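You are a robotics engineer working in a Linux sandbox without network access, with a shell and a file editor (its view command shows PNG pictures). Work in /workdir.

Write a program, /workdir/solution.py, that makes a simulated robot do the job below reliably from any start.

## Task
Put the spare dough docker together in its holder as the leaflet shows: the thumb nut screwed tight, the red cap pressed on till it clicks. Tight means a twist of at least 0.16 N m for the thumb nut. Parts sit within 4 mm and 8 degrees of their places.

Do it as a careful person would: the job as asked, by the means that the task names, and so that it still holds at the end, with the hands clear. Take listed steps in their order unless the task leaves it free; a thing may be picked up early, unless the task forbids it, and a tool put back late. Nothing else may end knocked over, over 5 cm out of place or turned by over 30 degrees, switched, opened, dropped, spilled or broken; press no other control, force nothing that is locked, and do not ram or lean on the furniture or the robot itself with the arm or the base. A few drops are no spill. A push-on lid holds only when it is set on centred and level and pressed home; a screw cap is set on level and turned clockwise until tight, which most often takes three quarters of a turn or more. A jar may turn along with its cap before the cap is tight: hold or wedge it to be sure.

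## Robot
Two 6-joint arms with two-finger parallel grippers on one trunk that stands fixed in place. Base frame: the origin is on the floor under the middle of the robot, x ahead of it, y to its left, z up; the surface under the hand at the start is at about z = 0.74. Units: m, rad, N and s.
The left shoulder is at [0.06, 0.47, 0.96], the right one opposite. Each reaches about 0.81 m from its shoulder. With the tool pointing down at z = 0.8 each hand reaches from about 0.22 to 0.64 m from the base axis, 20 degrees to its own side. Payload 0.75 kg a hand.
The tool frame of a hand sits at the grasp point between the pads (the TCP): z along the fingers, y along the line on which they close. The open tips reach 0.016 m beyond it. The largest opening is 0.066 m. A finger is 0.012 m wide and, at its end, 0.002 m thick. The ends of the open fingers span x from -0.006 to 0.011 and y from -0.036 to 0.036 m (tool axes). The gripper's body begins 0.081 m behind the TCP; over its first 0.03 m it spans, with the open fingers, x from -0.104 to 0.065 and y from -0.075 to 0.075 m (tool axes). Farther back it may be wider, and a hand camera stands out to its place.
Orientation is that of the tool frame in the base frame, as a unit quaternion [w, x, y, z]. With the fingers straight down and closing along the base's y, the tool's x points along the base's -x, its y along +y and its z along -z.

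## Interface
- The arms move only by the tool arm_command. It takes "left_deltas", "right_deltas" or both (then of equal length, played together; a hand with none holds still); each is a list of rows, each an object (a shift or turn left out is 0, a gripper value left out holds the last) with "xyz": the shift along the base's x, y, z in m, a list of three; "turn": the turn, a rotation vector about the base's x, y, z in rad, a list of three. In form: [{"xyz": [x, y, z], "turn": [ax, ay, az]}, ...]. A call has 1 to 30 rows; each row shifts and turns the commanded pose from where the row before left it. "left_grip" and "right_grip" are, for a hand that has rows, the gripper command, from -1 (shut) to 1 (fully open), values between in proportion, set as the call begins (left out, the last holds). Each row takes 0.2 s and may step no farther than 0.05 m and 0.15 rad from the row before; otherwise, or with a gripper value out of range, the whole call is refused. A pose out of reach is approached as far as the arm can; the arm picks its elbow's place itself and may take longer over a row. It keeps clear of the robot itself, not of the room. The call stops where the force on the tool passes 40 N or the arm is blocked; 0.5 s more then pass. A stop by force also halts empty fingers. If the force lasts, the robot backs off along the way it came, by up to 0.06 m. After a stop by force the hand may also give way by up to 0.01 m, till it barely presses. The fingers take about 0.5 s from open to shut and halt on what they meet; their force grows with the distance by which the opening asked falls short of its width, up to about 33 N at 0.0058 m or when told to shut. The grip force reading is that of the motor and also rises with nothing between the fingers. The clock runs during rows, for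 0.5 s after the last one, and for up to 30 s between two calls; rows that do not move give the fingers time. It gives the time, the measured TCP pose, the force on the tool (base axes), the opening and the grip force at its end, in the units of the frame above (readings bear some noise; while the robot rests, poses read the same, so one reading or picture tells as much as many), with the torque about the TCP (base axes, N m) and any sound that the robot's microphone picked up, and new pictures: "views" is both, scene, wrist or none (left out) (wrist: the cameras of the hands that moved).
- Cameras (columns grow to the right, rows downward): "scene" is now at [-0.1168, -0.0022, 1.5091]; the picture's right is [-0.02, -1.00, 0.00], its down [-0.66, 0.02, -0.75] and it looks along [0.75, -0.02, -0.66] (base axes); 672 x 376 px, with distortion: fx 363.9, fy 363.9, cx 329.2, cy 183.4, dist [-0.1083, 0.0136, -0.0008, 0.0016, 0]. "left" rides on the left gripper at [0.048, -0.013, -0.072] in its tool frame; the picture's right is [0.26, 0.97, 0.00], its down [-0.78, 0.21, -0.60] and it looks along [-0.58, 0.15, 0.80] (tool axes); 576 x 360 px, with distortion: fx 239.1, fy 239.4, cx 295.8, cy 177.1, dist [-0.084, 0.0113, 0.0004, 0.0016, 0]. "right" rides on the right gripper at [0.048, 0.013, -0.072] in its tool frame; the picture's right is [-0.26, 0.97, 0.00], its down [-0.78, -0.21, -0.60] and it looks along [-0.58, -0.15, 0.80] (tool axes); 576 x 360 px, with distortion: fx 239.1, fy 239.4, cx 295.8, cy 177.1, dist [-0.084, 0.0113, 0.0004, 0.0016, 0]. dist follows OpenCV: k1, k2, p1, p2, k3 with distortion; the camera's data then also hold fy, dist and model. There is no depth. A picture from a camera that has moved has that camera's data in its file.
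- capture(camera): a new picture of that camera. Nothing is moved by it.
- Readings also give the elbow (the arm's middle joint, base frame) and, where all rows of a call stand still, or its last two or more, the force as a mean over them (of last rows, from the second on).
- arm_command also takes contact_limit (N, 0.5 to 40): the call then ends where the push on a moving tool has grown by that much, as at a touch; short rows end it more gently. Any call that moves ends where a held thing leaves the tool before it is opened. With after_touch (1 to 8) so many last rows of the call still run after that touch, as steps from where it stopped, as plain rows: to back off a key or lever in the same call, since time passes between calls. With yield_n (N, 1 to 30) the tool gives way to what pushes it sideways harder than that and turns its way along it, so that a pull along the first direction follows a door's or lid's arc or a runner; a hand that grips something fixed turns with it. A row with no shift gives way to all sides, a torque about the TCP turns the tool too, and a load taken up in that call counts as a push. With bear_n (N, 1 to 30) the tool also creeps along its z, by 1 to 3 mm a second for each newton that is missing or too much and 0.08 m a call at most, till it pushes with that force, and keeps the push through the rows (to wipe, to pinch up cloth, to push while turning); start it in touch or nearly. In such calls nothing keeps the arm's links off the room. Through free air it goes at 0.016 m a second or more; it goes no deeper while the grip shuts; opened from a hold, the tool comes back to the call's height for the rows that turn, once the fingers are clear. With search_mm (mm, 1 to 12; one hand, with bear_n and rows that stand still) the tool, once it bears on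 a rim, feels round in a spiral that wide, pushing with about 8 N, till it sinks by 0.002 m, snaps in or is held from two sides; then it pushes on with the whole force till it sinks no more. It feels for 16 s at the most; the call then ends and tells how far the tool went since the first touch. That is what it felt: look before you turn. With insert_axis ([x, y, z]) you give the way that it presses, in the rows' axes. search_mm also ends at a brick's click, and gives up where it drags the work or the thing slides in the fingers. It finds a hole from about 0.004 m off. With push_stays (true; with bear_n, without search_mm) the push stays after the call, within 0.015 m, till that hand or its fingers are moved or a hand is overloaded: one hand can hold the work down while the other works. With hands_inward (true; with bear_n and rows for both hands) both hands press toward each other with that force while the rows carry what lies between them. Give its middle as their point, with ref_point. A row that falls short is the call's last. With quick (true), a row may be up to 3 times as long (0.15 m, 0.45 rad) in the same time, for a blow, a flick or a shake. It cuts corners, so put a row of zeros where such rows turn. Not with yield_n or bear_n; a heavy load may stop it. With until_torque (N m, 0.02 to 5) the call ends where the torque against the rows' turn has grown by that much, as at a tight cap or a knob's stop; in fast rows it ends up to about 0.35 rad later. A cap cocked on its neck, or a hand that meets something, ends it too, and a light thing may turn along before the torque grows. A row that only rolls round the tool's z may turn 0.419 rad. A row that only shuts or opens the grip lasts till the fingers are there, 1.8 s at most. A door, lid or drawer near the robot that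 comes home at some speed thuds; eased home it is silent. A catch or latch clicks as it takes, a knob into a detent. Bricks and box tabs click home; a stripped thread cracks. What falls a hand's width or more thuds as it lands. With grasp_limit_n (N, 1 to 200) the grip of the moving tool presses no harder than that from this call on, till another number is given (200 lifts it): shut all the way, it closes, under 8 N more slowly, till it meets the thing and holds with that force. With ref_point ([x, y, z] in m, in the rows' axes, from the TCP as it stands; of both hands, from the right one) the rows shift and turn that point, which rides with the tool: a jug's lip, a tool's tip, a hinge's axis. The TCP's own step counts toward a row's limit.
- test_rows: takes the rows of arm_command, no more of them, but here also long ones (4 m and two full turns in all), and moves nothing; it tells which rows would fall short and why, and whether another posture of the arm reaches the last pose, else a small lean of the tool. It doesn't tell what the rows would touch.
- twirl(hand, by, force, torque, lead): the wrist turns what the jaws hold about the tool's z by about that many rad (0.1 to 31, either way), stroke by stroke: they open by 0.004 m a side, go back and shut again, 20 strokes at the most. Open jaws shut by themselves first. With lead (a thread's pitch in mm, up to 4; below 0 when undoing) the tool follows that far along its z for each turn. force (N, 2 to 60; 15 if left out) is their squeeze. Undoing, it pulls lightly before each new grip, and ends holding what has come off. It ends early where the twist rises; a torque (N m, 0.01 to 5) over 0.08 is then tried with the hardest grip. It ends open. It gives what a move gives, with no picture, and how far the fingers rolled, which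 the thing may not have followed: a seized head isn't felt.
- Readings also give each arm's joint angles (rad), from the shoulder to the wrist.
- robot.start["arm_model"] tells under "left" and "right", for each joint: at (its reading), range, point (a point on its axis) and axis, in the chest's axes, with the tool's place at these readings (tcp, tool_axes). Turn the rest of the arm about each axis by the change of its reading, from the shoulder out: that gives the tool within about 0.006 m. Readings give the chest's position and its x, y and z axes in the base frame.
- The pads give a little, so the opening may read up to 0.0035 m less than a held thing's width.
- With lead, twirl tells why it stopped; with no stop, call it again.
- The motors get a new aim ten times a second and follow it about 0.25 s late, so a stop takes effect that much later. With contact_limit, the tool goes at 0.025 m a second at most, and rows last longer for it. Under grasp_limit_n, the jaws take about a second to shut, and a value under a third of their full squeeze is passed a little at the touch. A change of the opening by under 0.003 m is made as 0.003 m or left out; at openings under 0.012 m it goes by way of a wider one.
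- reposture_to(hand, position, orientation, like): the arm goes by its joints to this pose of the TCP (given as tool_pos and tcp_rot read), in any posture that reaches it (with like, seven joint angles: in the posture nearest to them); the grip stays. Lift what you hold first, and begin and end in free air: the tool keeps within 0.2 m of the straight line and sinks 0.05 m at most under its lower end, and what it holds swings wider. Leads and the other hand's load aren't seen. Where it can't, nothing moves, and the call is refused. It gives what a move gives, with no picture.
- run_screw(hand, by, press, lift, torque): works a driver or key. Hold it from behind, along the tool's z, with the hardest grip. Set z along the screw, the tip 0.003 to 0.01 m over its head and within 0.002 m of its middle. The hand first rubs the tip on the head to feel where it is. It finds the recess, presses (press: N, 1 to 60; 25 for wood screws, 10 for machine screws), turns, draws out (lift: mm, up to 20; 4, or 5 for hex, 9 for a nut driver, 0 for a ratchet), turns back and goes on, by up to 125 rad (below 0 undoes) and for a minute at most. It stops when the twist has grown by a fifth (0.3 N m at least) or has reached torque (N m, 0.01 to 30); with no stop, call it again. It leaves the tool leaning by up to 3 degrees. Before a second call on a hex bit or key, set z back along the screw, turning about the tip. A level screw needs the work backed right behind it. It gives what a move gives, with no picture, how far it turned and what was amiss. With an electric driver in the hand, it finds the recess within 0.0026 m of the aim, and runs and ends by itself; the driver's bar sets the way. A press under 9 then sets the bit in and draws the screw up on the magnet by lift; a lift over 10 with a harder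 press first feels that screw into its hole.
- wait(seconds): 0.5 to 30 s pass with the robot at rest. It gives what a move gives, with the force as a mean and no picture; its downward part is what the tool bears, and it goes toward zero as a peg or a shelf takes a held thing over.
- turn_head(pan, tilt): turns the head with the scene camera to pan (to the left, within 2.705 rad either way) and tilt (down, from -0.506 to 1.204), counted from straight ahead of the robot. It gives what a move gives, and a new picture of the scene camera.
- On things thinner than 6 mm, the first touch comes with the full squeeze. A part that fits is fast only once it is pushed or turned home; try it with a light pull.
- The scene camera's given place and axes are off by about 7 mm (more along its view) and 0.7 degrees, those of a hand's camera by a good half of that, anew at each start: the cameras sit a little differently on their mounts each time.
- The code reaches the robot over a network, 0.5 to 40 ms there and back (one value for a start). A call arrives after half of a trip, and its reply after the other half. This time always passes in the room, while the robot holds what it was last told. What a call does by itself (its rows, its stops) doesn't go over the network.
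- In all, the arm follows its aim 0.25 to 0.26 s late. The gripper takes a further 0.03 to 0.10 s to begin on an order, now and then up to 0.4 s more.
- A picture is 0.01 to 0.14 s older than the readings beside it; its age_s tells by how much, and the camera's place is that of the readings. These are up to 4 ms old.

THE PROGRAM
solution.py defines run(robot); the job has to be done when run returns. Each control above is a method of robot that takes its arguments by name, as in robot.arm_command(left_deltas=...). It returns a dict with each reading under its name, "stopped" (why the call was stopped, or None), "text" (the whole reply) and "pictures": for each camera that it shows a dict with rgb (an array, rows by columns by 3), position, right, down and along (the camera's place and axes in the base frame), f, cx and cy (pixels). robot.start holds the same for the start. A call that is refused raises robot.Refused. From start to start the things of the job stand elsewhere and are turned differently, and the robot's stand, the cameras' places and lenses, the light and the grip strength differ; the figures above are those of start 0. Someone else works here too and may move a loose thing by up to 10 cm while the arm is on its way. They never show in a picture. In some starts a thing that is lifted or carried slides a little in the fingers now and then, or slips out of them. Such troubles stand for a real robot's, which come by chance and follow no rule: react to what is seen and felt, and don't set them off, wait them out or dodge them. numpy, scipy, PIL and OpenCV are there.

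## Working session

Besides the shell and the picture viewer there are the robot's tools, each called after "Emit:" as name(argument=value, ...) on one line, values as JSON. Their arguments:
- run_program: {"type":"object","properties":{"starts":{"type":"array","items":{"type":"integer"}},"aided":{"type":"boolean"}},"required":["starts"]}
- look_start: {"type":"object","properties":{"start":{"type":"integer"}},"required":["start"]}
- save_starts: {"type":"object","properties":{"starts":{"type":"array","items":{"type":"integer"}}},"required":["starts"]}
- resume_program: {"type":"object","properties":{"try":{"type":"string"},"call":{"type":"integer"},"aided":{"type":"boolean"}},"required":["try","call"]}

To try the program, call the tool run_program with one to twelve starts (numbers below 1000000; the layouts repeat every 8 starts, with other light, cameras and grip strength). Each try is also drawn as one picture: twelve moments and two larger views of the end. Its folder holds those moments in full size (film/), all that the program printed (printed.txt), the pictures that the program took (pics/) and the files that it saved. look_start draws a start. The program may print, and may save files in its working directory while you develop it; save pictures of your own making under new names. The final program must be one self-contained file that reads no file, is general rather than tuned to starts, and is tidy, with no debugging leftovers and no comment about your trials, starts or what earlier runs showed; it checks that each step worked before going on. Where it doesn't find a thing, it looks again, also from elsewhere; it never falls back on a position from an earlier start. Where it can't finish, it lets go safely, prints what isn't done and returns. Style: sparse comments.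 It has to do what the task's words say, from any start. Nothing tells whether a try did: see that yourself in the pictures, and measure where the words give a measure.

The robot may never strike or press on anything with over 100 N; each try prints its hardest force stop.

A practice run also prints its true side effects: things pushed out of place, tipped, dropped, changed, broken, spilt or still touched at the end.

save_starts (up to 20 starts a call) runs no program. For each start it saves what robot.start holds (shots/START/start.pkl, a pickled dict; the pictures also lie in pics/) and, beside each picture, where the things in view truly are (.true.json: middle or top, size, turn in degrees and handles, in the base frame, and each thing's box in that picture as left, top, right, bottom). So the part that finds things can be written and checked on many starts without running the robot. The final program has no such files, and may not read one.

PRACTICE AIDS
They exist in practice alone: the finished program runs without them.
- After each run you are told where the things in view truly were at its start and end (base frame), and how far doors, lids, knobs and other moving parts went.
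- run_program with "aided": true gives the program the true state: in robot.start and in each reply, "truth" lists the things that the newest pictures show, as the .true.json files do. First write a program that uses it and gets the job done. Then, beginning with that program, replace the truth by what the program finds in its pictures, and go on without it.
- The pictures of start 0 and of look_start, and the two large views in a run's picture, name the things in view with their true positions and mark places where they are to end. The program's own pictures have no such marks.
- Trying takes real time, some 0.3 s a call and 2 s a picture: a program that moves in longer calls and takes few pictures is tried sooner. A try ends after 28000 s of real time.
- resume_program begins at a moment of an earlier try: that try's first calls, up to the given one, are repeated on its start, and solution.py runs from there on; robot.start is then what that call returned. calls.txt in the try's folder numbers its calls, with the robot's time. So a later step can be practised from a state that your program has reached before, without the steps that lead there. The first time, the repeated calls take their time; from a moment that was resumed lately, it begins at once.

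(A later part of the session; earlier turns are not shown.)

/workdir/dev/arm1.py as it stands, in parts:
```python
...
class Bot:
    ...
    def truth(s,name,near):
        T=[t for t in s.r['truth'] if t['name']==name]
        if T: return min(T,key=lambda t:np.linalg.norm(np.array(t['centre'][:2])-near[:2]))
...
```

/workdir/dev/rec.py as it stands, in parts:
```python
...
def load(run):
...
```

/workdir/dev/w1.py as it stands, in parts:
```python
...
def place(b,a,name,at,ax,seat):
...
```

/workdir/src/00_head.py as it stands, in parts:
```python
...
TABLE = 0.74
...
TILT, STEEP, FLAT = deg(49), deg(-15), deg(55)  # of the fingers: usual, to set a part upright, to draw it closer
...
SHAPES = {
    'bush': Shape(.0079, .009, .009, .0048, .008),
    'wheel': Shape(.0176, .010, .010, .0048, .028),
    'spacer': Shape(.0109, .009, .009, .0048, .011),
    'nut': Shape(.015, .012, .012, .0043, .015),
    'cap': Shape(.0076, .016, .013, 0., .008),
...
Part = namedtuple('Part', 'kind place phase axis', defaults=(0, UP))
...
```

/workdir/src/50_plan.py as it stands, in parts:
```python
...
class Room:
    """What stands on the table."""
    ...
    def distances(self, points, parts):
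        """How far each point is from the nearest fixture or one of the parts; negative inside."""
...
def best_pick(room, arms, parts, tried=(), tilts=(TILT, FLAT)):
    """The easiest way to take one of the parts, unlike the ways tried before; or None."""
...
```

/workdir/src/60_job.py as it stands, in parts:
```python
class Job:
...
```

```bash
cd /workdir && cat src/20_view.py src/30_survey.py
```

```text
class View:
    """A picture and where its camera stood."""

    def __init__(self, picture, chain=None, reply=None):
        self.rgb = picture['rgb']
        self.focal = np.array([picture['f'], picture.get('fy', picture['f'])])
        self.centre = np.array([picture['cx'], picture['cy']])
        self.dist = np.array(picture.get('dist', np.zeros(5)), float)
        self.place, self.axes = camera_pose(picture)
        self.chain = chain
        if chain:
            self.q, self.opening = chain.read_joints(reply), reply[chain.side + '_grip_width']
            self.relocate()

    def relocate(self):
        errors, (shift, axes) = self.chain.errors, self.chain.mount
        self.tcp, self.tool, _ = self.chain.true(self.q)
        self.place = self.tcp + self.tool @ (shift + errors[9:12])
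        self.axes = self.tool @ turn(errors[6:9]) @ axes

    def project(self, points):
        local = (np.asarray(points) - self.place) @ self.axes
        x, y = np.moveaxis(np.clip(local[..., :2] / np.maximum(local[..., 2:], 1e-3), -1.7, 1.7), -1, 0)
        k1, k2, p1, p2, k3 = self.dist
        r = x * x + y * y
        gain = 1 + r * (k1 + r * (k2 + r * k3))
        return self.centre + self.focal * np.stack([x * gain + 2 * p1 * x * y + p2 * (r + 2 * x * x),
                                                    y * gain + 2 * p2 * x * y + p1 * (r + 2 * y * y)], -1)

    def rays(self, pixels):
        flat = (np.reshape(pixels, (-1, 1, 2)) - self.centre) / self.focal
        flat = cv2.undistortPointsIter(flat, np.eye(3), self.dist, None, None, (3, 30, 1e-8))[:, 0]
        rays = np.c_[flat, np.ones(len(flat))] @ self.axes.T
        return rays / norm(rays, axis=1, keepdims=True)

    def on_level(self, pixels, z):
        rays = self.rays(pixels)
        return self.place + rays * (z - self.place[2]) / np.minimum(rays[:, 2:], -1e-3)

    def shows(self, pixels, margin=2):
        return ((pixels >= margin) & (pixels < np.array(self.rgb.shape[1::-1]) - margin)).all(-1)

    def sample(self, image, pixels):
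        where = [pixels[..., 1], pixels[..., 0]]
        planes = np.moveaxis(np.atleast_3d(image), 2, 0)
        return np.stack([map_coordinates(p, where, np.float32, order=1, mode='nearest') for p in planes], -1)

    def colours(self):
        """Redness, blueness and lightness of each pixel, as logarithms relative to the table's."""
        image = np.log(cv2.GaussianBlur(self.rgb.astype(np.float32), (0, 0), .7) + 6)
        tones = np.dstack([image[..., 0] - image[..., 1], image[..., 2] - image[..., 1], image[..., 1]])
        some, table = tones[::3, ::3].reshape(-1, 3), np.array([-.34, .03, 4.95])
        for reach in (.2, .12):
            near = (norm(some[:, :2] - table[:2], axis=1) < reach) & (some[:, 2] > 4.1)
            if near.sum() > 100:
                table = np.median(some[near], 0)
        return np.moveaxis(tones - table.astype(np.float32), 2, 0)

    def masks(self):
        red, blue, light = self.colours()
        grey = (red > .18) & (red < .5) & (abs(blue + .03) < .15)
        return {
            'wheel': grey & (light > -.35),
            'nut': grey & (light < -.5),
            'spacer': (red - blue > 1.12) & (blue < -.3),
            'cap': (red > .66) & (blue > -.2),
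            'bush': (blue < -.15) & (light < -.3) & (red > .1) & (red < .7 - .2 * blue),
            'wood': (red > .35) & (red < .75) & (blue < -.2) & (red - blue < 1.2) & (light > -.45),
            'table': np.hypot(red, blue) < .17,
        }


def outline(kind, centre, axis, eye):
    """Points and tangents along the edges of a part that can be seen from eye."""
    shape = SHAPES[kind]
    sight = eye - centre
    axis = axis if kind == 'cap' or sight @ axis > -.002 else -axis
    front = unit(sight - axis * (sight @ axis))
    side = np.cross(axis, front)
    limb = np.arccos(min(shape.radius / max(sight @ front, 1e-6), .9))
    foot, top = -shape.height / 2, shape.wall - shape.height / 2
    arcs = [(shape.radius, foot, np.linspace(-limb, limb, 22)[1:-1])]
    if shape.bore:
        arcs += [(shape.radius, top, deg(np.arange(5, 360, 10))), (shape.bore, top, deg(np.arange(9, 360, 18)))]
    else:
        arcs += [(shape.radius, top, np.linspace(-limb, limb, 14)[1:-1])]
    points, tangents = [], []
    for radius, level, angles in arcs:
        cos, sin = np.cos(angles)[:, None], np.sin(angles)[:, None]
        points.append(centre + axis * level + radius * (cos * front + sin * side))
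        tangents.append(cos * side - sin * front)
    if kind != 'wheel':
        levels = np.linspace(foot, top, 8 if shape.bore else 14)[1:-1, None]
        for angle in (limb, -limb):
            points.append(centre + axis * levels + shape.radius * (np.cos(angle) * front + np.sin(angle) * side))
            tangents.append(np.tile(axis, (len(levels), 1)))
    return np.vstack(points), np.vstack(tangents)


def axle_outline(tip, eye, length):
    """Points and tangents along the edges of the axle's threaded end."""
    front = unit((eye - tip) * [1, 1, 0])
    side = np.cross(UP, front)
    levels = np.linspace(.002, length - .002, 16)[:, None]
    angles = deg(np.linspace(-50, 50, 6))[:, None]
    arc, along = np.cos(angles) * front + np.sin(angles) * side, np.cos(angles) * side - np.sin(angles) * front
    flanks = [k * side * AXLE_RADIUS - UP * levels for k in (1, -1)]
    points = np.vstack([*flanks, -.003 * arc, AXLE_RADIUS * arc - length * UP])
    return tip + points, np.vstack([np.tile(UP, (32, 1)), along, along])


def plate_outline(middle, azimuth):
    corners = rectangle(middle, azimuth, PLATE_HALVES)
    runs = np.roll(corners, 1, 0) - corners
    points = corners[:, None] + np.linspace(.05, .95, 10)[:, None] * runs[:, None]
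    return points.reshape(-1, 3), np.repeat([unit(run) for run in runs], 10, 0)


def behind_fingers(view, points):
    sights = points + np.linspace(.01, .5, 40)[:, None, None] * (view.place - points)
    x, y, z = np.moveaxis((sights - view.tcp) @ view.tool - CORNER, -1, 0)
    inside = (z < .0005) & (x < .0005 - .2 * z) & (x > .35 * z - .0105) & (abs(y) > view.opening / 2 - .0004)
    return (inside & (abs(y) < view.opening / 2 + .002 - .445 * z)).any(0)


def fingertip(side, opening):
    """Points and tangents along the outline of a fingertip, in tool axes."""
    origins = CORNER + [[0, opening / 2, 0], [-.01, opening / 2, 0], [0, opening / 2 + .0015, 0]]
    runs = np.array([[-.01, 0, 0], [-.007, .0019, -.02], [.004, .0089, -.02]])
    points = origins[:, None] + np.linspace(.15, .85, 8)[:, None] * runs[:, None]
    return points.reshape(-1, 3) * [1, side, 1], np.repeat([unit(run) for run in runs], 8, 0) * [1, side, 1]


def edge_normals(view, points, tangents):
    pixels = view.project(points)
    along = view.project(points + 1e-4 * tangents) - pixels
    return pixels, along[..., ::-1] * [1, -1] / np.maximum(norm(along, axis=-1, keepdims=True), 1e-9)


def edge_votes(view, points, tangents, shifts, span=1.):
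    """How well the outline lies on edges, from 0 to 1, for each of its shifts."""
    pixels, normals = edge_normals(view, points + shifts[:, None], tangents)
    one, other = (view.sample(view.rgb, pixels + k * span * normals) for k in (-1, 1))
    contrast = norm(one - other, axis=-1) / ((one + other).mean(-1) / 2 + 25)
    return (np.tanh(contrast / .25) * view.shows(pixels)).mean(1)


def edge_profiles(view, points, tangents, reach):
    """Edge strength across each model point, for offsets of up to reach pixels."""
    pixels, normals = edge_normals(view, points, tangents)
    offsets = np.arange(-reach - .75, reach + .76, .25)
    spots = pixels[:, None] + offsets[:, None] * normals[:, None]
    tones = sum(view.sample(view.rgb, spots + k * normals[:, None, ::-1] * [1, -1]) for k in (-.6, .6)) / 2
    strength = norm(tones[:, 6:] - tones[:, :-6], axis=2) * view.shows(pixels)[:, None]
    return pixels, normals, offsets[3:-3], strength, tones.mean((1, 2))


def fit_edges(views, model, start, spread, reaches=(3, 2, 1.2, .8, .8)):
    """Pulls model(x, view) onto the pictures' edges. Gives x and the share of its points that lie on one."""
    start, spread = np.array(start, float), np.array(spread, float)
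    x = start.copy()
    for reach in reaches:
        rows, misses, hits = [np.eye(len(x))], [(start - x) / spread], []
        for view in views:
            pixels, normals, offsets, strength, level = edge_profiles(view, *model(x, view), 2 * reach)
            left, mid, right = strength[:, :-2], strength[:, 1:-1], strength[:, 2:]
            merit = mid * (mid >= left) * (mid > right) * np.exp(-.5 * (offsets[1:-1] / reach) ** 2)
            best = np.arange(len(merit)), merit.argmax(1)
            bend = np.maximum(2 * mid[best] - left[best] - right[best], 1e-6)
            miss = offsets[1:-1][best[1]] + np.clip((right[best] - left[best]) / bend, -1, 1) / 8
            contrast = mid[best] * (merit[best] > 0) / (level + 25)
            weight = np.clip(contrast / .25, 0, 1) / (1 + (miss / (.6 * reach)) ** 2) ** .5 / .8
            slopes = [((view.project(model(x + d, view)[0]) - pixels) * normals).sum(1) * 100
                      for d in np.diag(spread) / 100]
            rows.append(np.array(slopes).T * weight[:, None])
            misses.append(miss * weight)
            hits.append((contrast > .1) & (abs(miss) < .8))
        x = x + spread * np.linalg.lstsq(np.vstack(rows), np.concatenate(misses), rcond=None)[0]
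    return x, np.concatenate(hits).mean()


def fit_lying(views, kind, guess, level=TABLE, slack=(.01, .01, 1e-5)):
    """Centre of a part that lies flat near guess, and how well it fits."""
    start = np.r_[guess[:2], level + SHAPES[kind].height / 2]
    return fit_edges(views, lambda x, view: outline(kind, x, UP, view.place), start, slack)


def find_blobs(view):
    """Patches of a part's colour and size with table around them."""
    masks, found = view.masks(), []
    for kind, shape in SHAPES.items():
        mask = cv2.morphologyEx(masks[kind].astype(np.uint8), cv2.MORPH_CLOSE, np.ones((3, 3), np.uint8))
        _, labels, stats, _ = cv2.connectedComponentsWithStats(mask)
        for label, (x, y, w, h, area) in enumerate(stats):
            if label == 0 or not 8 <= area < 20000 or not view.shows(np.array([[x, y], [x + w, y + h]]), 3).all():
                continue
            hull = cv2.convexHull(cv2.findNonZero((labels[y:y + h, x:x + w] == label).astype(np.uint8)) + [x, y])
            moments = cv2.moments(hull)
            if moments['m00'] < 3:
                continue
            pixel = np.array([moments['m10'], moments['m01']]) / moments['m00']
            place = view.on_level(pixel, TABLE + shape.height / 2)[0]
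            if not (.15 < place[0] < 1 and abs(place[1]) < .75 and unit(view.place - place)[2] > .25):
                continue
            rim = ring(deg(np.arange(0, 360, 15)))
            body = [rim * shape.radius + UP * z * shape.height for z in (-.5, .4)] + [rim * shape.extent * .9]
            model = cv2.convexHull(view.project(place + np.vstack(body)).astype(np.float32))
            size = (moments['m00'] + cv2.arcLength(hull, True) / 2) / cv2.contourArea(model)
            length = cv2.minEnclosingCircle(hull)[1] / cv2.minEnclosingCircle(model)[1]
            around = pixel + (model[:, 0] - pixel) * (1.3 + 3 / cv2.minEnclosingCircle(model)[1])
            solid = area > .4 * moments['m00']
            if solid and .4 < size < 1.7 and length < 1.4 and view.sample(masks['table'], around).mean() > .45:
                found.append(Blob(kind, pixel, place))
    return found




def adjust(chains, marks, sightings, scatter):
    """Moves the calibrations and the marks till they explain the sightings; gives the misses in pixels.

    sightings[view] lists (mark, pixel); a mark is an index into marks or a point in tool axes.
    """
    spread = np.repeat([.02, .05, .007, .007, .006], [3, 3, 3, 3, 2])
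    each = len(spread)
    first = each * len(chains)
    size = first + 2 * len(marks)

    def misses(view, shift=0):
        view.relocate()
        points = [view.tcp + view.tool @ m if np.ndim(m) else marks[m] + shift for m, _ in sightings[view]]
        return (view.project(points) - [pixel for _, pixel in sightings[view]]).ravel()

    views = [view for view in sightings if sightings[view]]
    for _ in range(3):
        rows = [np.diag(np.r_[np.ones(first), np.full(size - first, .05)])]
        wanted = [-c.errors / spread for c in chains] + [np.zeros(size - first)]
        for view in views:
            miss, errors = misses(view), view.chain.errors
            slopes = np.zeros((len(miss), size))
            for k in range(each):
                errors[k] += 1e-5
                slopes[:, each * chains.index(view.chain) + k] = (misses(view) - miss) * 1e5 * spread[k]
                errors[k] -= 1e-5
            columns = first + 2 * np.repeat([0 if np.ndim(m) else m for m, _ in sightings[view]], 2)
            for k in range(2):
                slopes[np.arange(len(miss)), columns + k] = (misses(view, np.eye(3)[k] * 1e-5) - miss) * 100
            weight = np.repeat((scatter ** 2 + (miss.reshape(-1, 2) ** 2).sum(1) / 4) ** -.5, 2)
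            rows.append(slopes * weight[:, None])
            wanted.append(-miss * weight)
        step = np.linalg.lstsq(np.vstack(rows), np.concatenate(wanted), rcond=None)[0]
        for k, chain in enumerate(chains):
            chain.errors += step[each * k:each * (k + 1)] * spread
        marks[:, :2] += step[first:].reshape(-1, 2) * 1e-3
    return {view: norm(misses(view).reshape(-1, 2), axis=1) if sightings[view] else np.zeros(0) for view in sightings}


def sight_fingers(view):
    sightings = []
    for side in (-1, 1):
        points, tangents = fingertip(side, view.opening)
        corner = CORNER + [0, side * view.opening / 2, 0]
        shift, quality = fit_edges([view], lambda x, _: (view.tcp + (points + x) @ view.tool.T, tangents @ view.tool.T),
                                   np.zeros(3), [.004, .004, 1e-5], (8, 5, 3, 2, 1))
        if quality > .6:
            sightings.append((corner, view.project(view.tcp + view.tool @ (corner + shift))))
    return sightings


def calibrate(chains, views, parts):
    """Finds the joint zeros and camera mounts from wrist views of the parts; tells whether that held."""
    kinds, marks = np.array([p.kind for p in parts]), np.array([p.place for p in parts])
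    blobs = {view: find_blobs(view) for view in views}
    for gate in (45, 30, 20, 12, 8, 5, 3):
        sightings = {view: [] for view in views}
        for view in views:
            for blob in blobs[view]:
                apart = norm(view.project(marks) - blob.pixel, axis=1) + 1e3 * (kinds != blob.kind)
                if apart.min() < gate:
                    sightings[view].append((apart.argmin(), blob.pixel))
        for view in adjust(chains, marks, sightings, gate / 6):
            view.relocate()
    for _ in range(2):
        sightings = {view: sight_fingers(view) for view in views}
        for view in views:
            for i, (kind, mark) in enumerate(zip(kinds, marks)):
                if view.shows(view.project(mark), 12) and norm(mark - view.place) < .5:
                    place, quality = fit_lying([view], kind, mark)
                    if quality > .72:
                        sightings[view].append((i, view.project(place)))
        misses = adjust(chains, marks, sightings, .15)
    good = [sum((misses[view] < 1).sum() - 2 for view in views if view.chain is chain) for chain in chains]
    return min(good) >= 15


def register(scene, parts):
    """Corrects the place and axes of the scene camera from parts whose places are known."""
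    pairs = [(part.place, blob.pixel) for blob in find_blobs(scene) for part in parts
             if part.kind == blob.kind and norm(part.place - blob.place) < .04]
    if len(pairs) < 6:
        raise Setback('the head camera could not be matched to the table')
    marks, pixels = (np.array(column) for column in zip(*pairs))
    place, axes, x = scene.place, scene.axes, np.zeros(6)

    def misses(x):
        scene.place, scene.axes = place + x[:3] * .02, turn(x[3:] * .02) @ axes
        return np.r_[(scene.project(marks) - pixels).ravel(), x / 2]

    for scatter in (5, 2, .7):
        x = least_squares(misses, x, loss='cauchy', f_scale=scatter).x
    misses(x)


def spike_phase(views, centre, axis=UP):
    """The bearing of one spike of a wheel."""
    angles, total = deg(np.arange(0, 360, 3)), 0
    spokes = ring(angles, axis)
    for view in views:
        pixels = view.project(centre + .023 * spokes)
        weight = np.clip(spokes @ unit((view.place - centre) * [1, 1, 0]) + .6, 0, 1) * view.shows(pixels)
        tone = view.sample(view.rgb, pixels)[:, 0]
        total += (weight * (tone - tone.mean()) * np.exp(12j * angles)).sum() / norm(view.place - centre)
    return np.angle(total) / 12


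def take_stock(views):
    """The parts that lie flat on the table in these views."""
    groups = []
    for blob in (blob for view in views for blob in find_blobs(view)):
        group = next((g for g in groups if g[0].kind == blob.kind and norm(g[0].place - blob.place) < .012), None)
        if group is None:
            groups.append(group := [])
        group.append(blob)
    parts = []
    for group in sorted(groups, key=lambda g: -len(g) * (.4 if g[0].kind in ('wheel', 'bush') else 1)):
        kind, guess = group[0].kind, np.median([blob.place for blob in group], 0)
        if any(norm(p.place - guess) < .8 * (SHAPES[kind].extent + SHAPES[p.kind].extent) for p in parts):
            continue
        fits = {view: fit_lying([view], kind, guess) for view in views if view.shows(view.project(guess))}
        good = [view for view in fits if fits[view][1] > .47]
        if min(len(good), len(group)) >= min(2, len(views)):
            place = np.median([fits[view][0] for view in good], 0)
            parts.append(Part(kind, place, spike_phase(good, place) if kind == 'wheel' else 0))
    return parts


def tally(views, colours, points):
    """For each colour, in how many views each point shows it."""
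    counts = np.zeros((len(colours), len(points)))
    for view in views:
        pixels, masks = view.project(points), view.masks()
        shown = view.shows(pixels)
        columns, rows = pixels[shown].round().astype(int).T
        counts[:, shown] += [masks[colour][rows, columns] for colour in colours]
    return counts


def coloured(views, colour, part):
    """The share of the part's place that shows this colour."""
    points = part.place + .65 * SHAPES[part.kind].radius * ring(deg(np.arange(0, 360, 20)), part.axis)
    return tally(views, (colour,), points).sum() / max(1, sum(view.shows(view.project(points)).sum() for view in views))


def find_patches(views, colour, level, width):
    """The outlines, counterclockwise, of the patches of this colour that are at least so wide."""
    xs, ys = np.arange(.2, .9, .002), np.arange(-.55, .55, .002)
    cells = grid(xs, ys, [level])
    hits, table = tally(views, (colour, 'table'), cells)
    mask = (hits > 1 + 1.5 * table).reshape(len(xs), -1).astype(np.uint8)
    for operation, size in ((cv2.MORPH_CLOSE, 5), (cv2.MORPH_OPEN, round(width / .002))):
        mask = cv2.morphologyEx(mask, operation, np.ones((size, size), np.uint8))
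    count, labels = cv2.connectedComponents(mask)
    return [cv2.convexHull(cells[labels.ravel() == label, :2].astype(np.float32))[:, 0] for label in range(1, count)]


def find_holder(views):
    """The axle's top and the bearing of the handle from it, or None."""
    for patch in find_patches(views, 'wood', PLATE_TOP, .03):
        middle, sides, angle = cv2.minAreaRect(patch)
        if (abs(np.sort(sides)[::-1] / 2 - PLATE_HALVES) < [.0125, .01]).all():
            reaches, along = np.linspace(-.1, .1, 40), heading(deg(angle + 90 * (sides[1] > sides[0])))
            red = tally(views, ('cap',), np.r_[middle, HANDLE_LEVEL] + reaches[:, None] * along)[0]
            x, _ = fit_edges(views, lambda x, _: plate_outline(np.r_[x[:2], PLATE_TOP], x[2]),
                             [*middle, bearing(along * np.sign(red @ reaches))], [.004, .004, .03])
            return np.r_[x[:2], AXLE_TOP] - .0755 * heading(x[2]), x[2]
    return None


def find_strays(views, kind, room):
    """Up to four places that show this kind's colour where none is known to be; the likeliest first."""
    xs, ys, shape = np.arange(.22, .8, .002), np.arange(-.55, .55, .002), SHAPES[kind]
    cells = grid(xs, ys, [PLATE_TOP + .001])
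    share = tally(views, (kind,), cells)[0] / (1 + sum(view.shows(view.project(cells)) for view in views))
    share[room.distances(cells, []) < 0] = 0
    for part in room.parts:
        share[norm((cells - part.place)[:, :2], axis=1) < SHAPES[part.kind].radius + .004] = 0
    share, strays = cv2.GaussianBlur(share.reshape(len(xs), -1), (0, 0), shape.radius / .005).ravel(), []
    while share.max() > .4 and len(strays) < 4:
        place = cells[share.argmax()]
        strays.append(Part(kind, place + UP * shape.height / 2))
        dev.note('stray', kind, place * 1e3, share.max().round(2))  #DEV
        share[norm(cells - place, axis=1) < 1.8 * shape.radius] = 0
    return strays


def fit_axle(views, guess, length):
    """The axle's top near guess, and how well it fits."""
    steps = np.arange(-.008, .008, .0006)
    shifts = grid(steps, steps, [0])
    votes = sum(edge_votes(view, *axle_outline(guess, view.place, length), shifts) for view in views)
    return fit_edges(views, lambda x, view: axle_outline(x, view.place, length), guess + shifts[votes.argmax()],
                     [.002] * 3, FINE)


def fit_near(views, kind, guess, slack, rise=.0012):
    """The centre of a level part near guess, and how well it fits."""
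    steps = np.arange(-slack, slack, .0008)
    shifts = grid(steps, steps, np.arange(-rise, rise + 1e-4, .0012))
    votes = sum(edge_votes(view, *outline(kind, guess, UP, view.place), shifts, 1.5) for view in views)
    return fit_edges(views, lambda x, view: outline(kind, x, UP, view.place), guess + shifts[votes.argmax()],
                     [.002] * 3, FINE)


def only(model, chosen):
    """The model with just the points that are chosen for each view."""
    return lambda x, view: tuple(array[chosen[view]] for array in model(x, view))


def fit_fallen(views, kind, guess):
    """The centre and axis of a part near guess that may lean or lie on its side, and how well they fit."""
    def model(x, view):
        return outline(kind, x[:3], unit(x[3:]), view.place)

    def thinned(x):
        """Points that fall together in the picture count as one."""
        cells = {view: (view.project(model(x, view)[0]) / 3).round() for view in views}
        return only(model, {view: np.unique(cells[view], axis=0, return_index=True)[1] for view in views})

    axes = [UP] + [unit(UP + lean * way) for lean in (.18, .36) for way in ring(deg(np.arange(0, 360, 45)))]
    if kind != 'wheel':
        axes += list(ring(deg(np.arange(0, 360 if kind == 'cap' else 180, 15))))
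    steps = np.arange(-1, 1, .075) * max(.012, .9 * SHAPES[kind].radius)
    shifts, options = grid(steps, steps, np.arange(0, .0121, .002)), []
    for axis in axes:
        x = np.r_[guess[:2], TABLE + half_height(kind, axis), axis]
        votes = sum(edge_votes(view, *thinned(x)(x, view), shifts, 1.5) for view in views)
        options.append((votes.max(), x + np.r_[shifts[votes.argmax()], 0, 0, 0]))
    fits = [fit_edges(views, thinned(x), x, [.002] * 3 + [.1] * 3, FINE)
            for _, x in sorted(options, key=lambda option: -option[0])[:6]]
    x, quality = max(fits, key=lambda fit: fit[1])
    return x[:3], unit(x[3:]), quality


def fit_part(views, kind, guess):
    """The part near guess as it lies, or None."""
    (place, quality), axis = fit_near(views, kind, np.r_[guess[:2], TABLE + SHAPES[kind].height / 2], .01, .0036), UP
    if quality < .7 and (fallen := fit_fallen(views, kind, guess))[2] > max(quality + .05, .63):
        place, axis, quality = fallen
    part = Part(kind, place, spike_phase(views, place, axis) if kind == 'wheel' else 0, axis)
    dev.lying(views, part, quality, guess)  #DEV
    return part if quality > .5 and coloured(views[-1:], kind, part) > .1 else None


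def fit_held(views, hold):
    """How the part really sits between the fingers, and how well that fits."""
    def model(x, view):
        return outline(hold.kind, view.tcp + view.tool @ x[:3], view.tool @ attitude(0, x[3])[2], view.place)

    def unhidden(x):
        return only(model, {view: ~behind_fingers(view, model(x, view)[0]) for view in views})

    steps = np.arange(-.006, .0061, .0006)
    shifts, options = grid(steps, [0], steps), []
    for lean in deg(np.arange(-20, 21, 4)):
        x = np.r_[hold.centre, hold.tilt + lean]
        votes = np.mean([edge_votes(view, *unhidden(x)(x, view), shifts @ view.tool.T) for view in views], 0)
        votes -= 8 * norm(shifts, axis=1) + .15 * abs(lean)
        options.append((votes.max(), x + np.r_[shifts[votes.argmax()], 0]))
    start = max(options, key=lambda option: option[0])[1]
    x, quality = fit_edges(views, unhidden(start), start, [.001, .00015, .001, .04], FINE)
    return Hold(hold.kind, x[:3], x[3]), quality


def coloured_foot(views, kind, centre):
    """The share of a stacked part's foot, near its bore, that shows its colour."""
    foot, arc = centre - UP * (SHAPES[kind].height / 2 - .001), deg(np.arange(-80, 81, 10))
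    return np.mean([tally([view], (kind,), foot + .0062 * ring(bearing(view.place - centre) + arc)) for view in views])
```

```bash
cd /workdir && cat dev/harness.py; cat dev/x7.py; cat dev/story.py; ls runs/031_start206; tail -30 runs/031_start206/printed.txt; nproc; free -g | head -2; df -h /workdir | tail -1
```

```text
import pickle, os, re, io, time, traceback
np.set_printoptions(precision=1, suppress=True, linewidth=200)
SHORT = {'brass bush': 'bush', 'spiked wheel': 'wheel', 'wheel spacer': 'spacer', 'thumb nut': 'nut', 'axle cap': 'cap', 'docker frame': 'frame'}
T0 = time.time()
class Spy:
    def __init__(s, robot): s.r = robot; s.start = robot.start; s.Refused = robot.Refused; s.n = 0; s.log = []; s.truth = None
    def __getattr__(s, name):
        def call(**k):
            if time.time() - T0 > LIMIT: raise TimeoutError('real time')
            try: r = getattr(s.r, name)(**k)
            except s.Refused as e:
                print('   REFUSED', s.n, name, str(e)[:200]); raise
            s.n += 1; r['real'] = time.time()
            if r.get('truth'): s.truth = r['truth']
            ex = [l for l in r.get('text', '').split('\n') if not re.match(r'(clock|left_|right_|chest|head|left joints|right joints|pictures|stops so far|waited)', l)]
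            if name != 'capture' and (ex or r.get('stopped')): print('   !', s.n, name, str(ex)[:300], *([np.array(r[h + '_tool_pos']) * 1e3 for h in ('left', 'right') if f'({h} hand)' in str(r.get('stopped'))]))
            s.log.append((name, k, {a: b for a, b in r.items() if a not in ('pictures', 'truth')}))
            return r
        return call
def plain(x):
    if isinstance(x, View): return {**{k: v for k, v in x.__dict__.items() if k != 'chain'}, 'side': x.chain and x.chain.side, 'rgb': cv2.imencode('.jpg', x.rgb[..., ::-1], [cv2.IMWRITE_JPEG_QUALITY, 96, cv2.IMWRITE_JPEG_SAMPLING_FACTOR, cv2.IMWRITE_JPEG_SAMPLING_FACTOR_444])[1]}
    if isinstance(x, tuple): return tuple(plain(i) for i in x)
    if isinstance(x, list): return [plain(i) for i in x]
    return x
class Dev:
    def __init__(s): s.rec = []; s.cps = {}; s.st = []
    def near(s, kind, p):
        T = [t for t in (s.spy.truth or []) if SHORT.get(t['name']) == kind]
        if not T: return ''
        t = min(T, key=lambda t: norm(np.array(t['centre']) - p))
        return f"T{(np.array(t['centre']) - p) * 1e3} yaw {t['yaw']} tilt {t['tilt']}"
    def survey(s, job, views):
        s.rec.append(('survey', plain(views), plain(job.scene)))
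        print('stock', [sum(p.kind == k for p in job.room.parts) for k in SHAPES], 'tip', job.tip * 1e3)
        for a in job.arms: print('  cal', np.degrees(a.chain.errors[:9]), a.chain.errors[9:] * 1e3)  # 
    def chosen(s, job, pick):
        s.rec.append(('chosen', plain([job.scene]), plain(job.room.parts)))
        n = [sum(p.kind == k for p in job.room.parts) - ORDER[job.done:].count(k) for k in SHAPES]
        if any(n): print('  STOCK off', n)
        s.strays(job)
    def strays(s, job):
        T = [t for t in (s.spy.truth or []) if SHORT.get(t['name']) in SHAPES]
        s.rec.append(('truth', [], T, s.spy.n))
        if not hasattr(s, 'seen'): s.seen = [(t['name'], np.array(t['centre'])) for t in T]
        for t in T:
            c = np.array(t['centre'])
            if norm((c - job.tip)[:2]) > .012 and not any(n == t['name'] and norm(c - p) < .003 for n, p in s.seen):
                print('  STRAY', t['name'], c * 1e3, 'yaw', t['yaw'], 'tilt', t['tilt']); s.seen.append((t['name'], c))
    def note(s, *a): print('  ', *a)
    def lying(s, views, part, q, guess):
        s.rec.append(('lying', plain(views), plain(part), q, guess)); a = s.job.arm; pick = s.job.tried[-1]
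        print(f"  lying #{s.spy.n} {a.side} {part.place * 1e3} d{(part.place - guess) * 1e3} lean {np.degrees(np.arccos(part.axis[2])):.0f} q {q:.2f} yaw {np.degrees(wrap(pick.azimuth - a.radial(part.place))):.0f} clr {pick.clearance * 1e3:.0f}", s.near(part.kind, part.place))
    def show(s, arm, msg, ref, at=CORNER):
        B = turn(-arm.radial(ref) * UP)
        s.st.append((arm.side, arm.q, arm.command, arm.reading('contact_force'), arm.reading('ft_torque')))
        print(f"    {msg} #{s.spy.n} r{time.time() - T0:.0f} {B @ (arm.point(at) - ref) * 1e3} e{((arm.q - arm.command) * 1e3).round().astype(int)} F{B @ arm.reading('contact_force')} Tz{arm.reading('ft_torque')[2]:.2f} w{arm.reading('grip_width') * 1e3:.1f}")
    def sighted(s, job, views, tip, q, hold, fit):
        s.rec.append(('sight', plain(views), tip, q, plain(hold), fit, plain(job.hold), job.tip)); a = job.arm; B = turn(-a.radial(tip) * UP)
        print(f"  sight #{s.spy.n} tip {tip * 1e3} d{B @ (tip - job.tip) * 1e3} q {q:.2f} hold {hold.centre * 1e3} {np.degrees(hold.tilt):.1f} d{attitude(0, TILT) @ (hold.centre - job.hold.centre) * 1e3} {np.degrees(hold.tilt - job.hold.tilt):.1f} q {fit:.2f}", s.near(hold.kind, a.point(hold.centre)))
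    def seated(s, job, view, kind, place, q, seat):
        s.rec.append(('seated', plain(view), kind, place, q, seat))
        print(f"  seated #{s.spy.n} {(place - seat) * 1e3} q {q:.2f}", s.near(kind, seat), '| frame', s.near('frame', job.room.tip + [.091, 0, -.086]))
    def checkpoint(s, job):
        if job.room is None: return
        print(f"== {job.done} {(ORDER + ['end'])[job.done]} call {s.spy.n} t {job.link.reply['clock']:.0f} real {time.time() - T0:.0f}")
        s.cps[s.spy.n] = pickle.loads(pickle.dumps(dict(flags=job.offered, done=job.done, tip=job.tip, room=(job.room.tip, job.room.blocks, plain(job.room.parts)), scene=plain(job.scene),
            arms=[(a.chain.errors, a.command, a.command_pose) for a in job.arms])))
dev = Dev()
def run(robot):
    dev.spy = spy = Spy(robot); start = robot.start
    if RESUME:
        old = pickle.load(open(f'/workdir/runs/{RESUME[0]}/dev.pkl', 'rb')); spy.start = start = old['start']; spy.n = RESUME[1]
    dev.job = job = Job(spy)
    if RESUME:
        job.survey = lambda: None
        c = old['cps'][RESUME[1]]; job.link.reply = {**old['start'], **robot.start}; job.done, job.tip, job.offered, job.tours = c['done'], c['tip'], c.get('flags', False), 1
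        job.room = Room(c['room'][0], 0, [], [Part(*p) for p in c['room'][2]]); job.room.blocks = c['room'][1]; job.scene = View.__new__(View); job.scene.__dict__.update(c['scene'], chain=None); job.scene.rgb = cv2.imdecode(job.scene.rgb, 1)[..., ::-1].copy()
        for a, (e, cm, cp) in zip(job.arms, c['arms']): a.chain.errors[:len(e)] = e; a.command, a.command_pose = cm, cp
    t0 = time.time()
    end = 'DONE'
    try: (EXPERIMENT or Job.work)(job)
    except Exception as e: traceback.print_exc(); end = f'FAILED at {job.done}: {e!r}'
    finally:
        print(' ' * 2500 + '\n' + end, 'calls', spy.n, 'clock', job.link.reply['clock'], 'real', round(time.time() - t0))
        pickle.dump(dict(start=start, rec=dev.rec, cps=dev.cps, log=spy.log, st=dev.st), open('dev.pkl', 'wb'))
EXPERIMENT = RESUME = None
LIMIT = 9000
def x_drop(job):
    job.persist(job.survey)
    rng = np.random.default_rng(int(abs(job.tip[0]) * 1e7))
    real_carry = Arm.carry
    state = {'at': None}
    def carry(arm, goal):
        if state['at'] is None: return real_carry(arm, goal)
        state['n'] += 1
        share = np.clip(state['at'] - (state['n'] - 1), 0, 1)
        if share >= 1 and state['n'] == 1: return real_carry(arm, goal)
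        state['at'] = None
        arm.go(arm.q + share * (goal - arm.q))
        p = arm.point(job.hold.centre)
        if p[2] > .79:
            R = turn(heading(rng.uniform(0, 7)) * rng.uniform(0, .45)) @ arm.axes
            q = arm.solve(p, R, job.hold.centre, arm.q)
            if q is not None and abs(q - arm.q).max() < 1.2 and job.room.clearance(arm, [q], .04) > .004: arm.go(q)
        arm.grip(.066); arm.grip(0)
        raise Setback(f'DROP at {p * 1e3}')
    Arm.carry = carry
    while job.done < len(ORDER):
        kind = ORDER[job.done]
        job.offered = False
        state.update(n=0, at=rng.uniform(1.3, 1.9) if kind == 'wheel' else rng.uniform(.15, .6))
        try:
            if kind in ('nut', 'cap'):
                job.persist(lambda: (job.fetch(kind), job.sight())); job.recover()
            else: job.persist(job.mount, kind)
            job.done += 1
        except Trouble as e:
            print('GAVE UP', kind, e); dev.rec.append(('tour', plain(job.overview()), None)); ORDER.pop(job.done)
EXPERIMENT = x_drop
LIMIT = 4500
import sys,re,glob
for d in sorted(glob.glob(f'/workdir/runs/{sys.argv[1]}*')):
    print('#####',d[-11:]); cur=None; out=[]
    def flush():
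        t=' '.join(out)
        if cur and (len(sys.argv)>2 or len(re.findall(r'\|',t))>1 or 'GAVE' in t or re.search(r'L(?:[5-9]|\d\d)',t)): print(cur,t[:420])
    for l in open(d+'/printed.txt'):
        if m:=re.match(r'== (\d+) (\w+)',l):
            if m.group(1)+m.group(2)!=cur: flush(); out=[]; cur=m.group(1)+m.group(2)
        elif m:=re.match(r'SETBACK (.*)',l):
            t=re.sub(r'the (bush|wheel|spacer|nut|cap) ','',m.group(1)); t='DROP' if t.startswith('DROP') else re.sub(r'.*(left the tool|passed its limit).*',r'\1',t); out.append('|'+t.replace('was not found within reach','NF').replace('is not where it was','GONE'))
        elif m:=re.search(r'lying #(\d+) .*?\[(.*?)\] .* lean (\d+) q (\S+)',l):
            out.append(f"#{m.group(1)}({','.join(str(round(float(x))) for x in m.group(2).split())} L{m.group(3)} q{m.group(4)[1:]})")
        elif m:=re.search(r'STRAY \w+ (\w+) \[(.*?)\] .* tilt (\d+)',l):
            out.append(f"T{m.group(1)[0]}[{','.join(str(round(float(x))) for x in m.group(2).split())} t{m.group(3)}]")
        elif 'GAVE UP' in l: out.append('GAVE'); flush(); cur=None
    flush()
calls.txt
film
film.png
pics
printed.txt
solution.py
Stopped: the wheel was not found within reach. Not done: wheel, bush, nut, cap.
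2
               total        used        free      shared  buff/cache   available
Mem:               3           0           3           0           0           3
/dev/vda        252G  6.8G   75G   9% /
```

```bash
cd /workdir && cat dev/rec.py | head -30; cat > /tmp/t6b.py <<'E'
from rec import *
D=load(sys.argv[1]); c=next(iter(D['cps'].values()))
class R: start=D['start']
job=Job(R())
for a,(e,cm,cp) in zip(job.arms,c['arms']): a.chain.errors[:]=e
room=Room(c['room'][0],0,[],[]); room.blocks=c['room'][1]
print(room.tip)
for kind in ('wheel','bush'):
    print(kind)
    for x in np.arange(.76,.53,-.02):
        s=''
        for y in np.arange(.24,-.25,-.03):
            p=Part(kind,np.array([x,y,TABLE+SHAPES[kind].height/2]),.1)
            if room.distances(p.place[None],[])[0]<SHAPES[kind].extent+.003: s+='#'; continue
            k=best_pick(room,job.arms,[p]); s+='X' if k is None else 'F' if k.tilt==FLAT else (k.arm.side[0] if k.clearance>0 else k.arm.side[0].upper())
        print(f'{x:.2f}',s,flush=True)
E
time PYTHONPATH=$PYTHONPATH:/workdir/dev python3 /tmp/t6b.py 028_start102; cat dev/truth.json | head -c 1500
```

```text
from lib import *
import pickle
def load(run):
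    D=pickle.load(open(glob.glob(f'/workdir/runs/{run}*/dev.pkl')[0],'rb'))
    ch={h:Chain(D['start'],h) for h in ('left','right')}
    if D['cps']:
        for h,a in zip(ch,next(iter(D['cps'].values()))['arms']): ch[h].errors[:len(a[0])]=a[0]
    def mk(d):
        v=View.__new__(View); v.__dict__.update(d); v.chain=ch.get(d['side']); v.rgb=v.rgb if v.rgb.ndim==3 else cv2.imdecode(v.rgb,1)[...,::-1].copy(); return v
    D['ch']=ch; D['mk']=mk
    D['rec']=[(r[0],[mk(d) for d in r[1]])+tuple(r[2:]) for r in D['rec']]
    return D
def held_tiles(r,**k):
    _,V,tip,q,hold,fit=r[:6]; hold=Hold(*hold); T=[]
    for v in V:
        c=v.tcp+v.tool@hold.centre
        p=outline(hold.kind,c,v.tool@attitude(0,hold.tilt)[2],v.place)[0]
        p=np.vstack([p[~behind_fingers(v,p)],axle_outline(tip,v.place,.012 if hold.kind=='cap' else THREAD)[0]])
        T.append(tile(v,c-.012*UP,p,text=f'{hold.kind} {fit:.2f} ax {q:.2f}',**{**dict(w=150,hh=150,s=3),**k}))
    return T
[ 0.54 -0.07  0.92]
wheel
0.76 ########X###XXFFF
0.74 #############FFrr
0.72 #############Rrrr
0.70 ll###########rrrr
0.68 llllllFF#####rrrr
0.66 lllllllF#####rrrr
0.64 llllllll#####rrrr
0.62 llllllll#####rrrr
0.60 llllllll#####rrrr
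0.58 llllllll#####rrrr
0.56 llllllll#####rrrr
0.54 llllllll#####rrrr
bush
0.76 ########XXXXXXXXF
0.74 ########XX##XXFrr
0.72 FF######X####rrrr
0.70 llllLFXXX####rrrr
0.68 llllllFXX####rrrr
0.66 lllllllFX####rrrr
0.64 llllllllX####rrrr
0.62 llllllllF####rrrr
0.60 lllllllll####rrrr
0.58 lllllllll####rrrr
0.56 lllllllll####rrrr
0.54 lllllllll####rrrr
{"0": [{"kind": "bush", "c": [0.665, -0.129, 0.744], "yaw": -69.0}, {"kind": "wheel", "c": [0.421, 0.05, 0.745], "yaw": -72.0}, {"kind": "spacer", "c": [0.48, -0.126, 0.744], "yaw": -65.0}, {"kind": "wheel", "c": [0.421, 0.158, 0.745], "yaw": -59.0}, {"kind": "spacer", "c": [0.548, -0.141, 0.744], "yaw": -106.0}, {"kind": "wheel", "c": [0.475, 0.254, 0.745], "yaw": -92.0}, {"kind": "spacer", "c": [0.518, -0.361, 0.744], "yaw": -82.0}, {"kind": "wheel", "c": [0.525, 0.021, 0.745], "yaw": -48.0}, {"kind": "spacer", "c": [0.535, -0.207, 0.744], "yaw": -79.0}, {"kind": "wheel", "c": [0.563, 0.134, 0.745], "yaw": -75.0}, {"kind": "spacer", "c": [0.59, -0.275, 0.744], "yaw": -83.0}, {"kind": "wheel", "c": [0.6, 0.237, 0.745], "yaw": -36.0}, {"kind": "bush", "c": [0.607, -0.228, 0.744], "yaw": -76.0}, {"kind": "nut", "c": [0.356, -0.3, 0.746], "yaw": -129.0}, {"kind": "cap", "c": [0.547, -0.299, 0.748], "yaw": -114.0}, {"kind": "frame", "c": [0.626, -0.07, 0.838], "yaw": -90.0}], "4": [{"kind": "wheel", "c": [0.428, 0.047, 0.745], "yaw": -95.0}, {"kind": "spacer", "c": [0.468, -0.086, 0.744], "yaw": -97.0}, {"kind": "wheel", "c": [0.426, 0.132, 0.745], "yaw": -56.0}, {"kind": "spacer", "c": [0.467, -0.274, 0.744], "yaw": -92.0}, {"kind": "wheel", "c": [0.473, 0.275, 0.745], "yaw": -71.0}, {"kind": "spacer", "c": [0.395, -0.199, 0.744], "yaw": -107.0}, {"kind": "wheel", "c": [0.671, 0.095, 0.745], "yaw": -68.0}, {"kind": "spacer", "c":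 [0.517, -0.198, 0.744], "yaw": -61.0}, {"kind": 
real	0m58.988s
user	0m59.064s
sys	0m0.086s
```

```bash
cd /workdir && ls runs/031_start206/film runs/031_start206/pics | head -40; python3 - <<'E'
import json
T=json.load(open('/workdir/dev/truth.json'))
for k in sorted(T):
    print(k,[ (p['kind'],p['c'][:2],p['yaw']) for p in T[k] if p['kind']=='frame'], sorted([(p['c'][0],p['c'][1],p['kind']) for p in T[k] if p['c'][0]>.58 and p['kind']!='frame'])[::-1])
E
tail -25 runs/031_start206/calls.txt | cut -c1-200
```

```text
runs/031_start206/film:
00_0s.png
01_46s.png
02_85s.png
03_132s.png
04_198s.png
05_264s.png
06_381s.png
07_469s.png
08_553s.png
09_619s.png
10_622s.png
11_626s.png

runs/031_start206/pics:
000_left.json
000_left.png
000_right.json
000_right.png
000_scene.json
000_scene.png
003_scene.json
003_scene.png
007_left.json
007_left.png
011_left.json
011_left.png
014_left.json
014_left.png
018_left.json
018_left.png
021_left.json
021_left.png
025_left.json
025_left.png
028_left.json
028_left.png
034_right.json
034_right.png
038_right.json
0 [('frame', [0.626, -0.07], -90.0)] [(0.665, -0.129, 'bush'), (0.607, -0.228, 'bush'), (0.6, 0.237, 'wheel'), (0.59, -0.275, 'spacer')]
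1 [('frame', [0.626, 0.03], -90.0)] [(0.647, -0.11, 'bush'), (0.6, -0.242, 'cap'), (0.597, -0.043, 'bush'), (0.586, 0.241, 'wheel'), (0.583, 0.391, 'wheel')]
2 [('frame', [0.626, 0.03], -90.0)] [(0.68, 0.198, 'wheel'), (0.653, -0.098, 'bush'), (0.644, -0.313, 'cap'), (0.613, 0.326, 'wheel'), (0.586, 0.199, 'wheel')]
3 [('frame', [0.625, 0.03], -90.0)] [(0.663, -0.17, 'bush'), (0.638, 0.197, 'wheel'), (0.589, 0.382, 'wheel'), (0.583, -0.195, 'spacer')]
4 [('frame', [0.626, -0.07], -90.0)] [(0.687, -0.236, 'cap'), (0.671, 0.095, 'wheel'), (0.666, -0.158, 'spacer'), (0.607, 0.237, 'wheel'), (0.607, -0.146, 'bush')]
5 [('frame', [0.626, -0.07], -90.0)] [(0.695, -0.258, 'bush'), (0.656, -0.377, 'cap'), (0.637, -0.269, 'spacer'), (0.615, -0.198, 'bush'), (0.599, -0.441, 'nut')]
6 [('frame', [0.626, -0.07], -90.0)] [(0.653, 0.299, 'wheel'), (0.645, -0.189, 'spacer'), (0.626, -0.134, 'bush'), (0.625, -0.307, 'bush'), (0.602, 0.019, 'wheel'), (0.588, -0.421, 'cap')]
7 [('frame', [0.626, 0.03], -90.0)] [(0.651, 0.118, 'wheel'), (0.606, 0.373, 'wheel'), (0.599, -0.068, 'bush'), (0.592, -0.197, 'bush')]
486 608.2 s arm_command
487 609.7 s arm_command
488 611.1 s arm_command
489 612.8 s arm_command
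490 613.9 s wait
491 613.9 s capture
492 615.0 s arm_command
493 616.0 s reposture_to
494 617.5 s reposture_to
495 617.5 s capture
496 618.6 s reposture_to
497 618.6 s capture
498 619.6 s reposture_to
499 619.6 s capture
500 620.6 s reposture_to
501 620.7 s capture
502 621.7 s reposture_to
503 621.8 s capture
504 622.8 s reposture_to
505 622.8 s capture
506 623.8 s reposture_to
507 623.8 s capture
508 624.8 s reposture_to
509 624.9 s capture
510 625.9 s reposture_to
```

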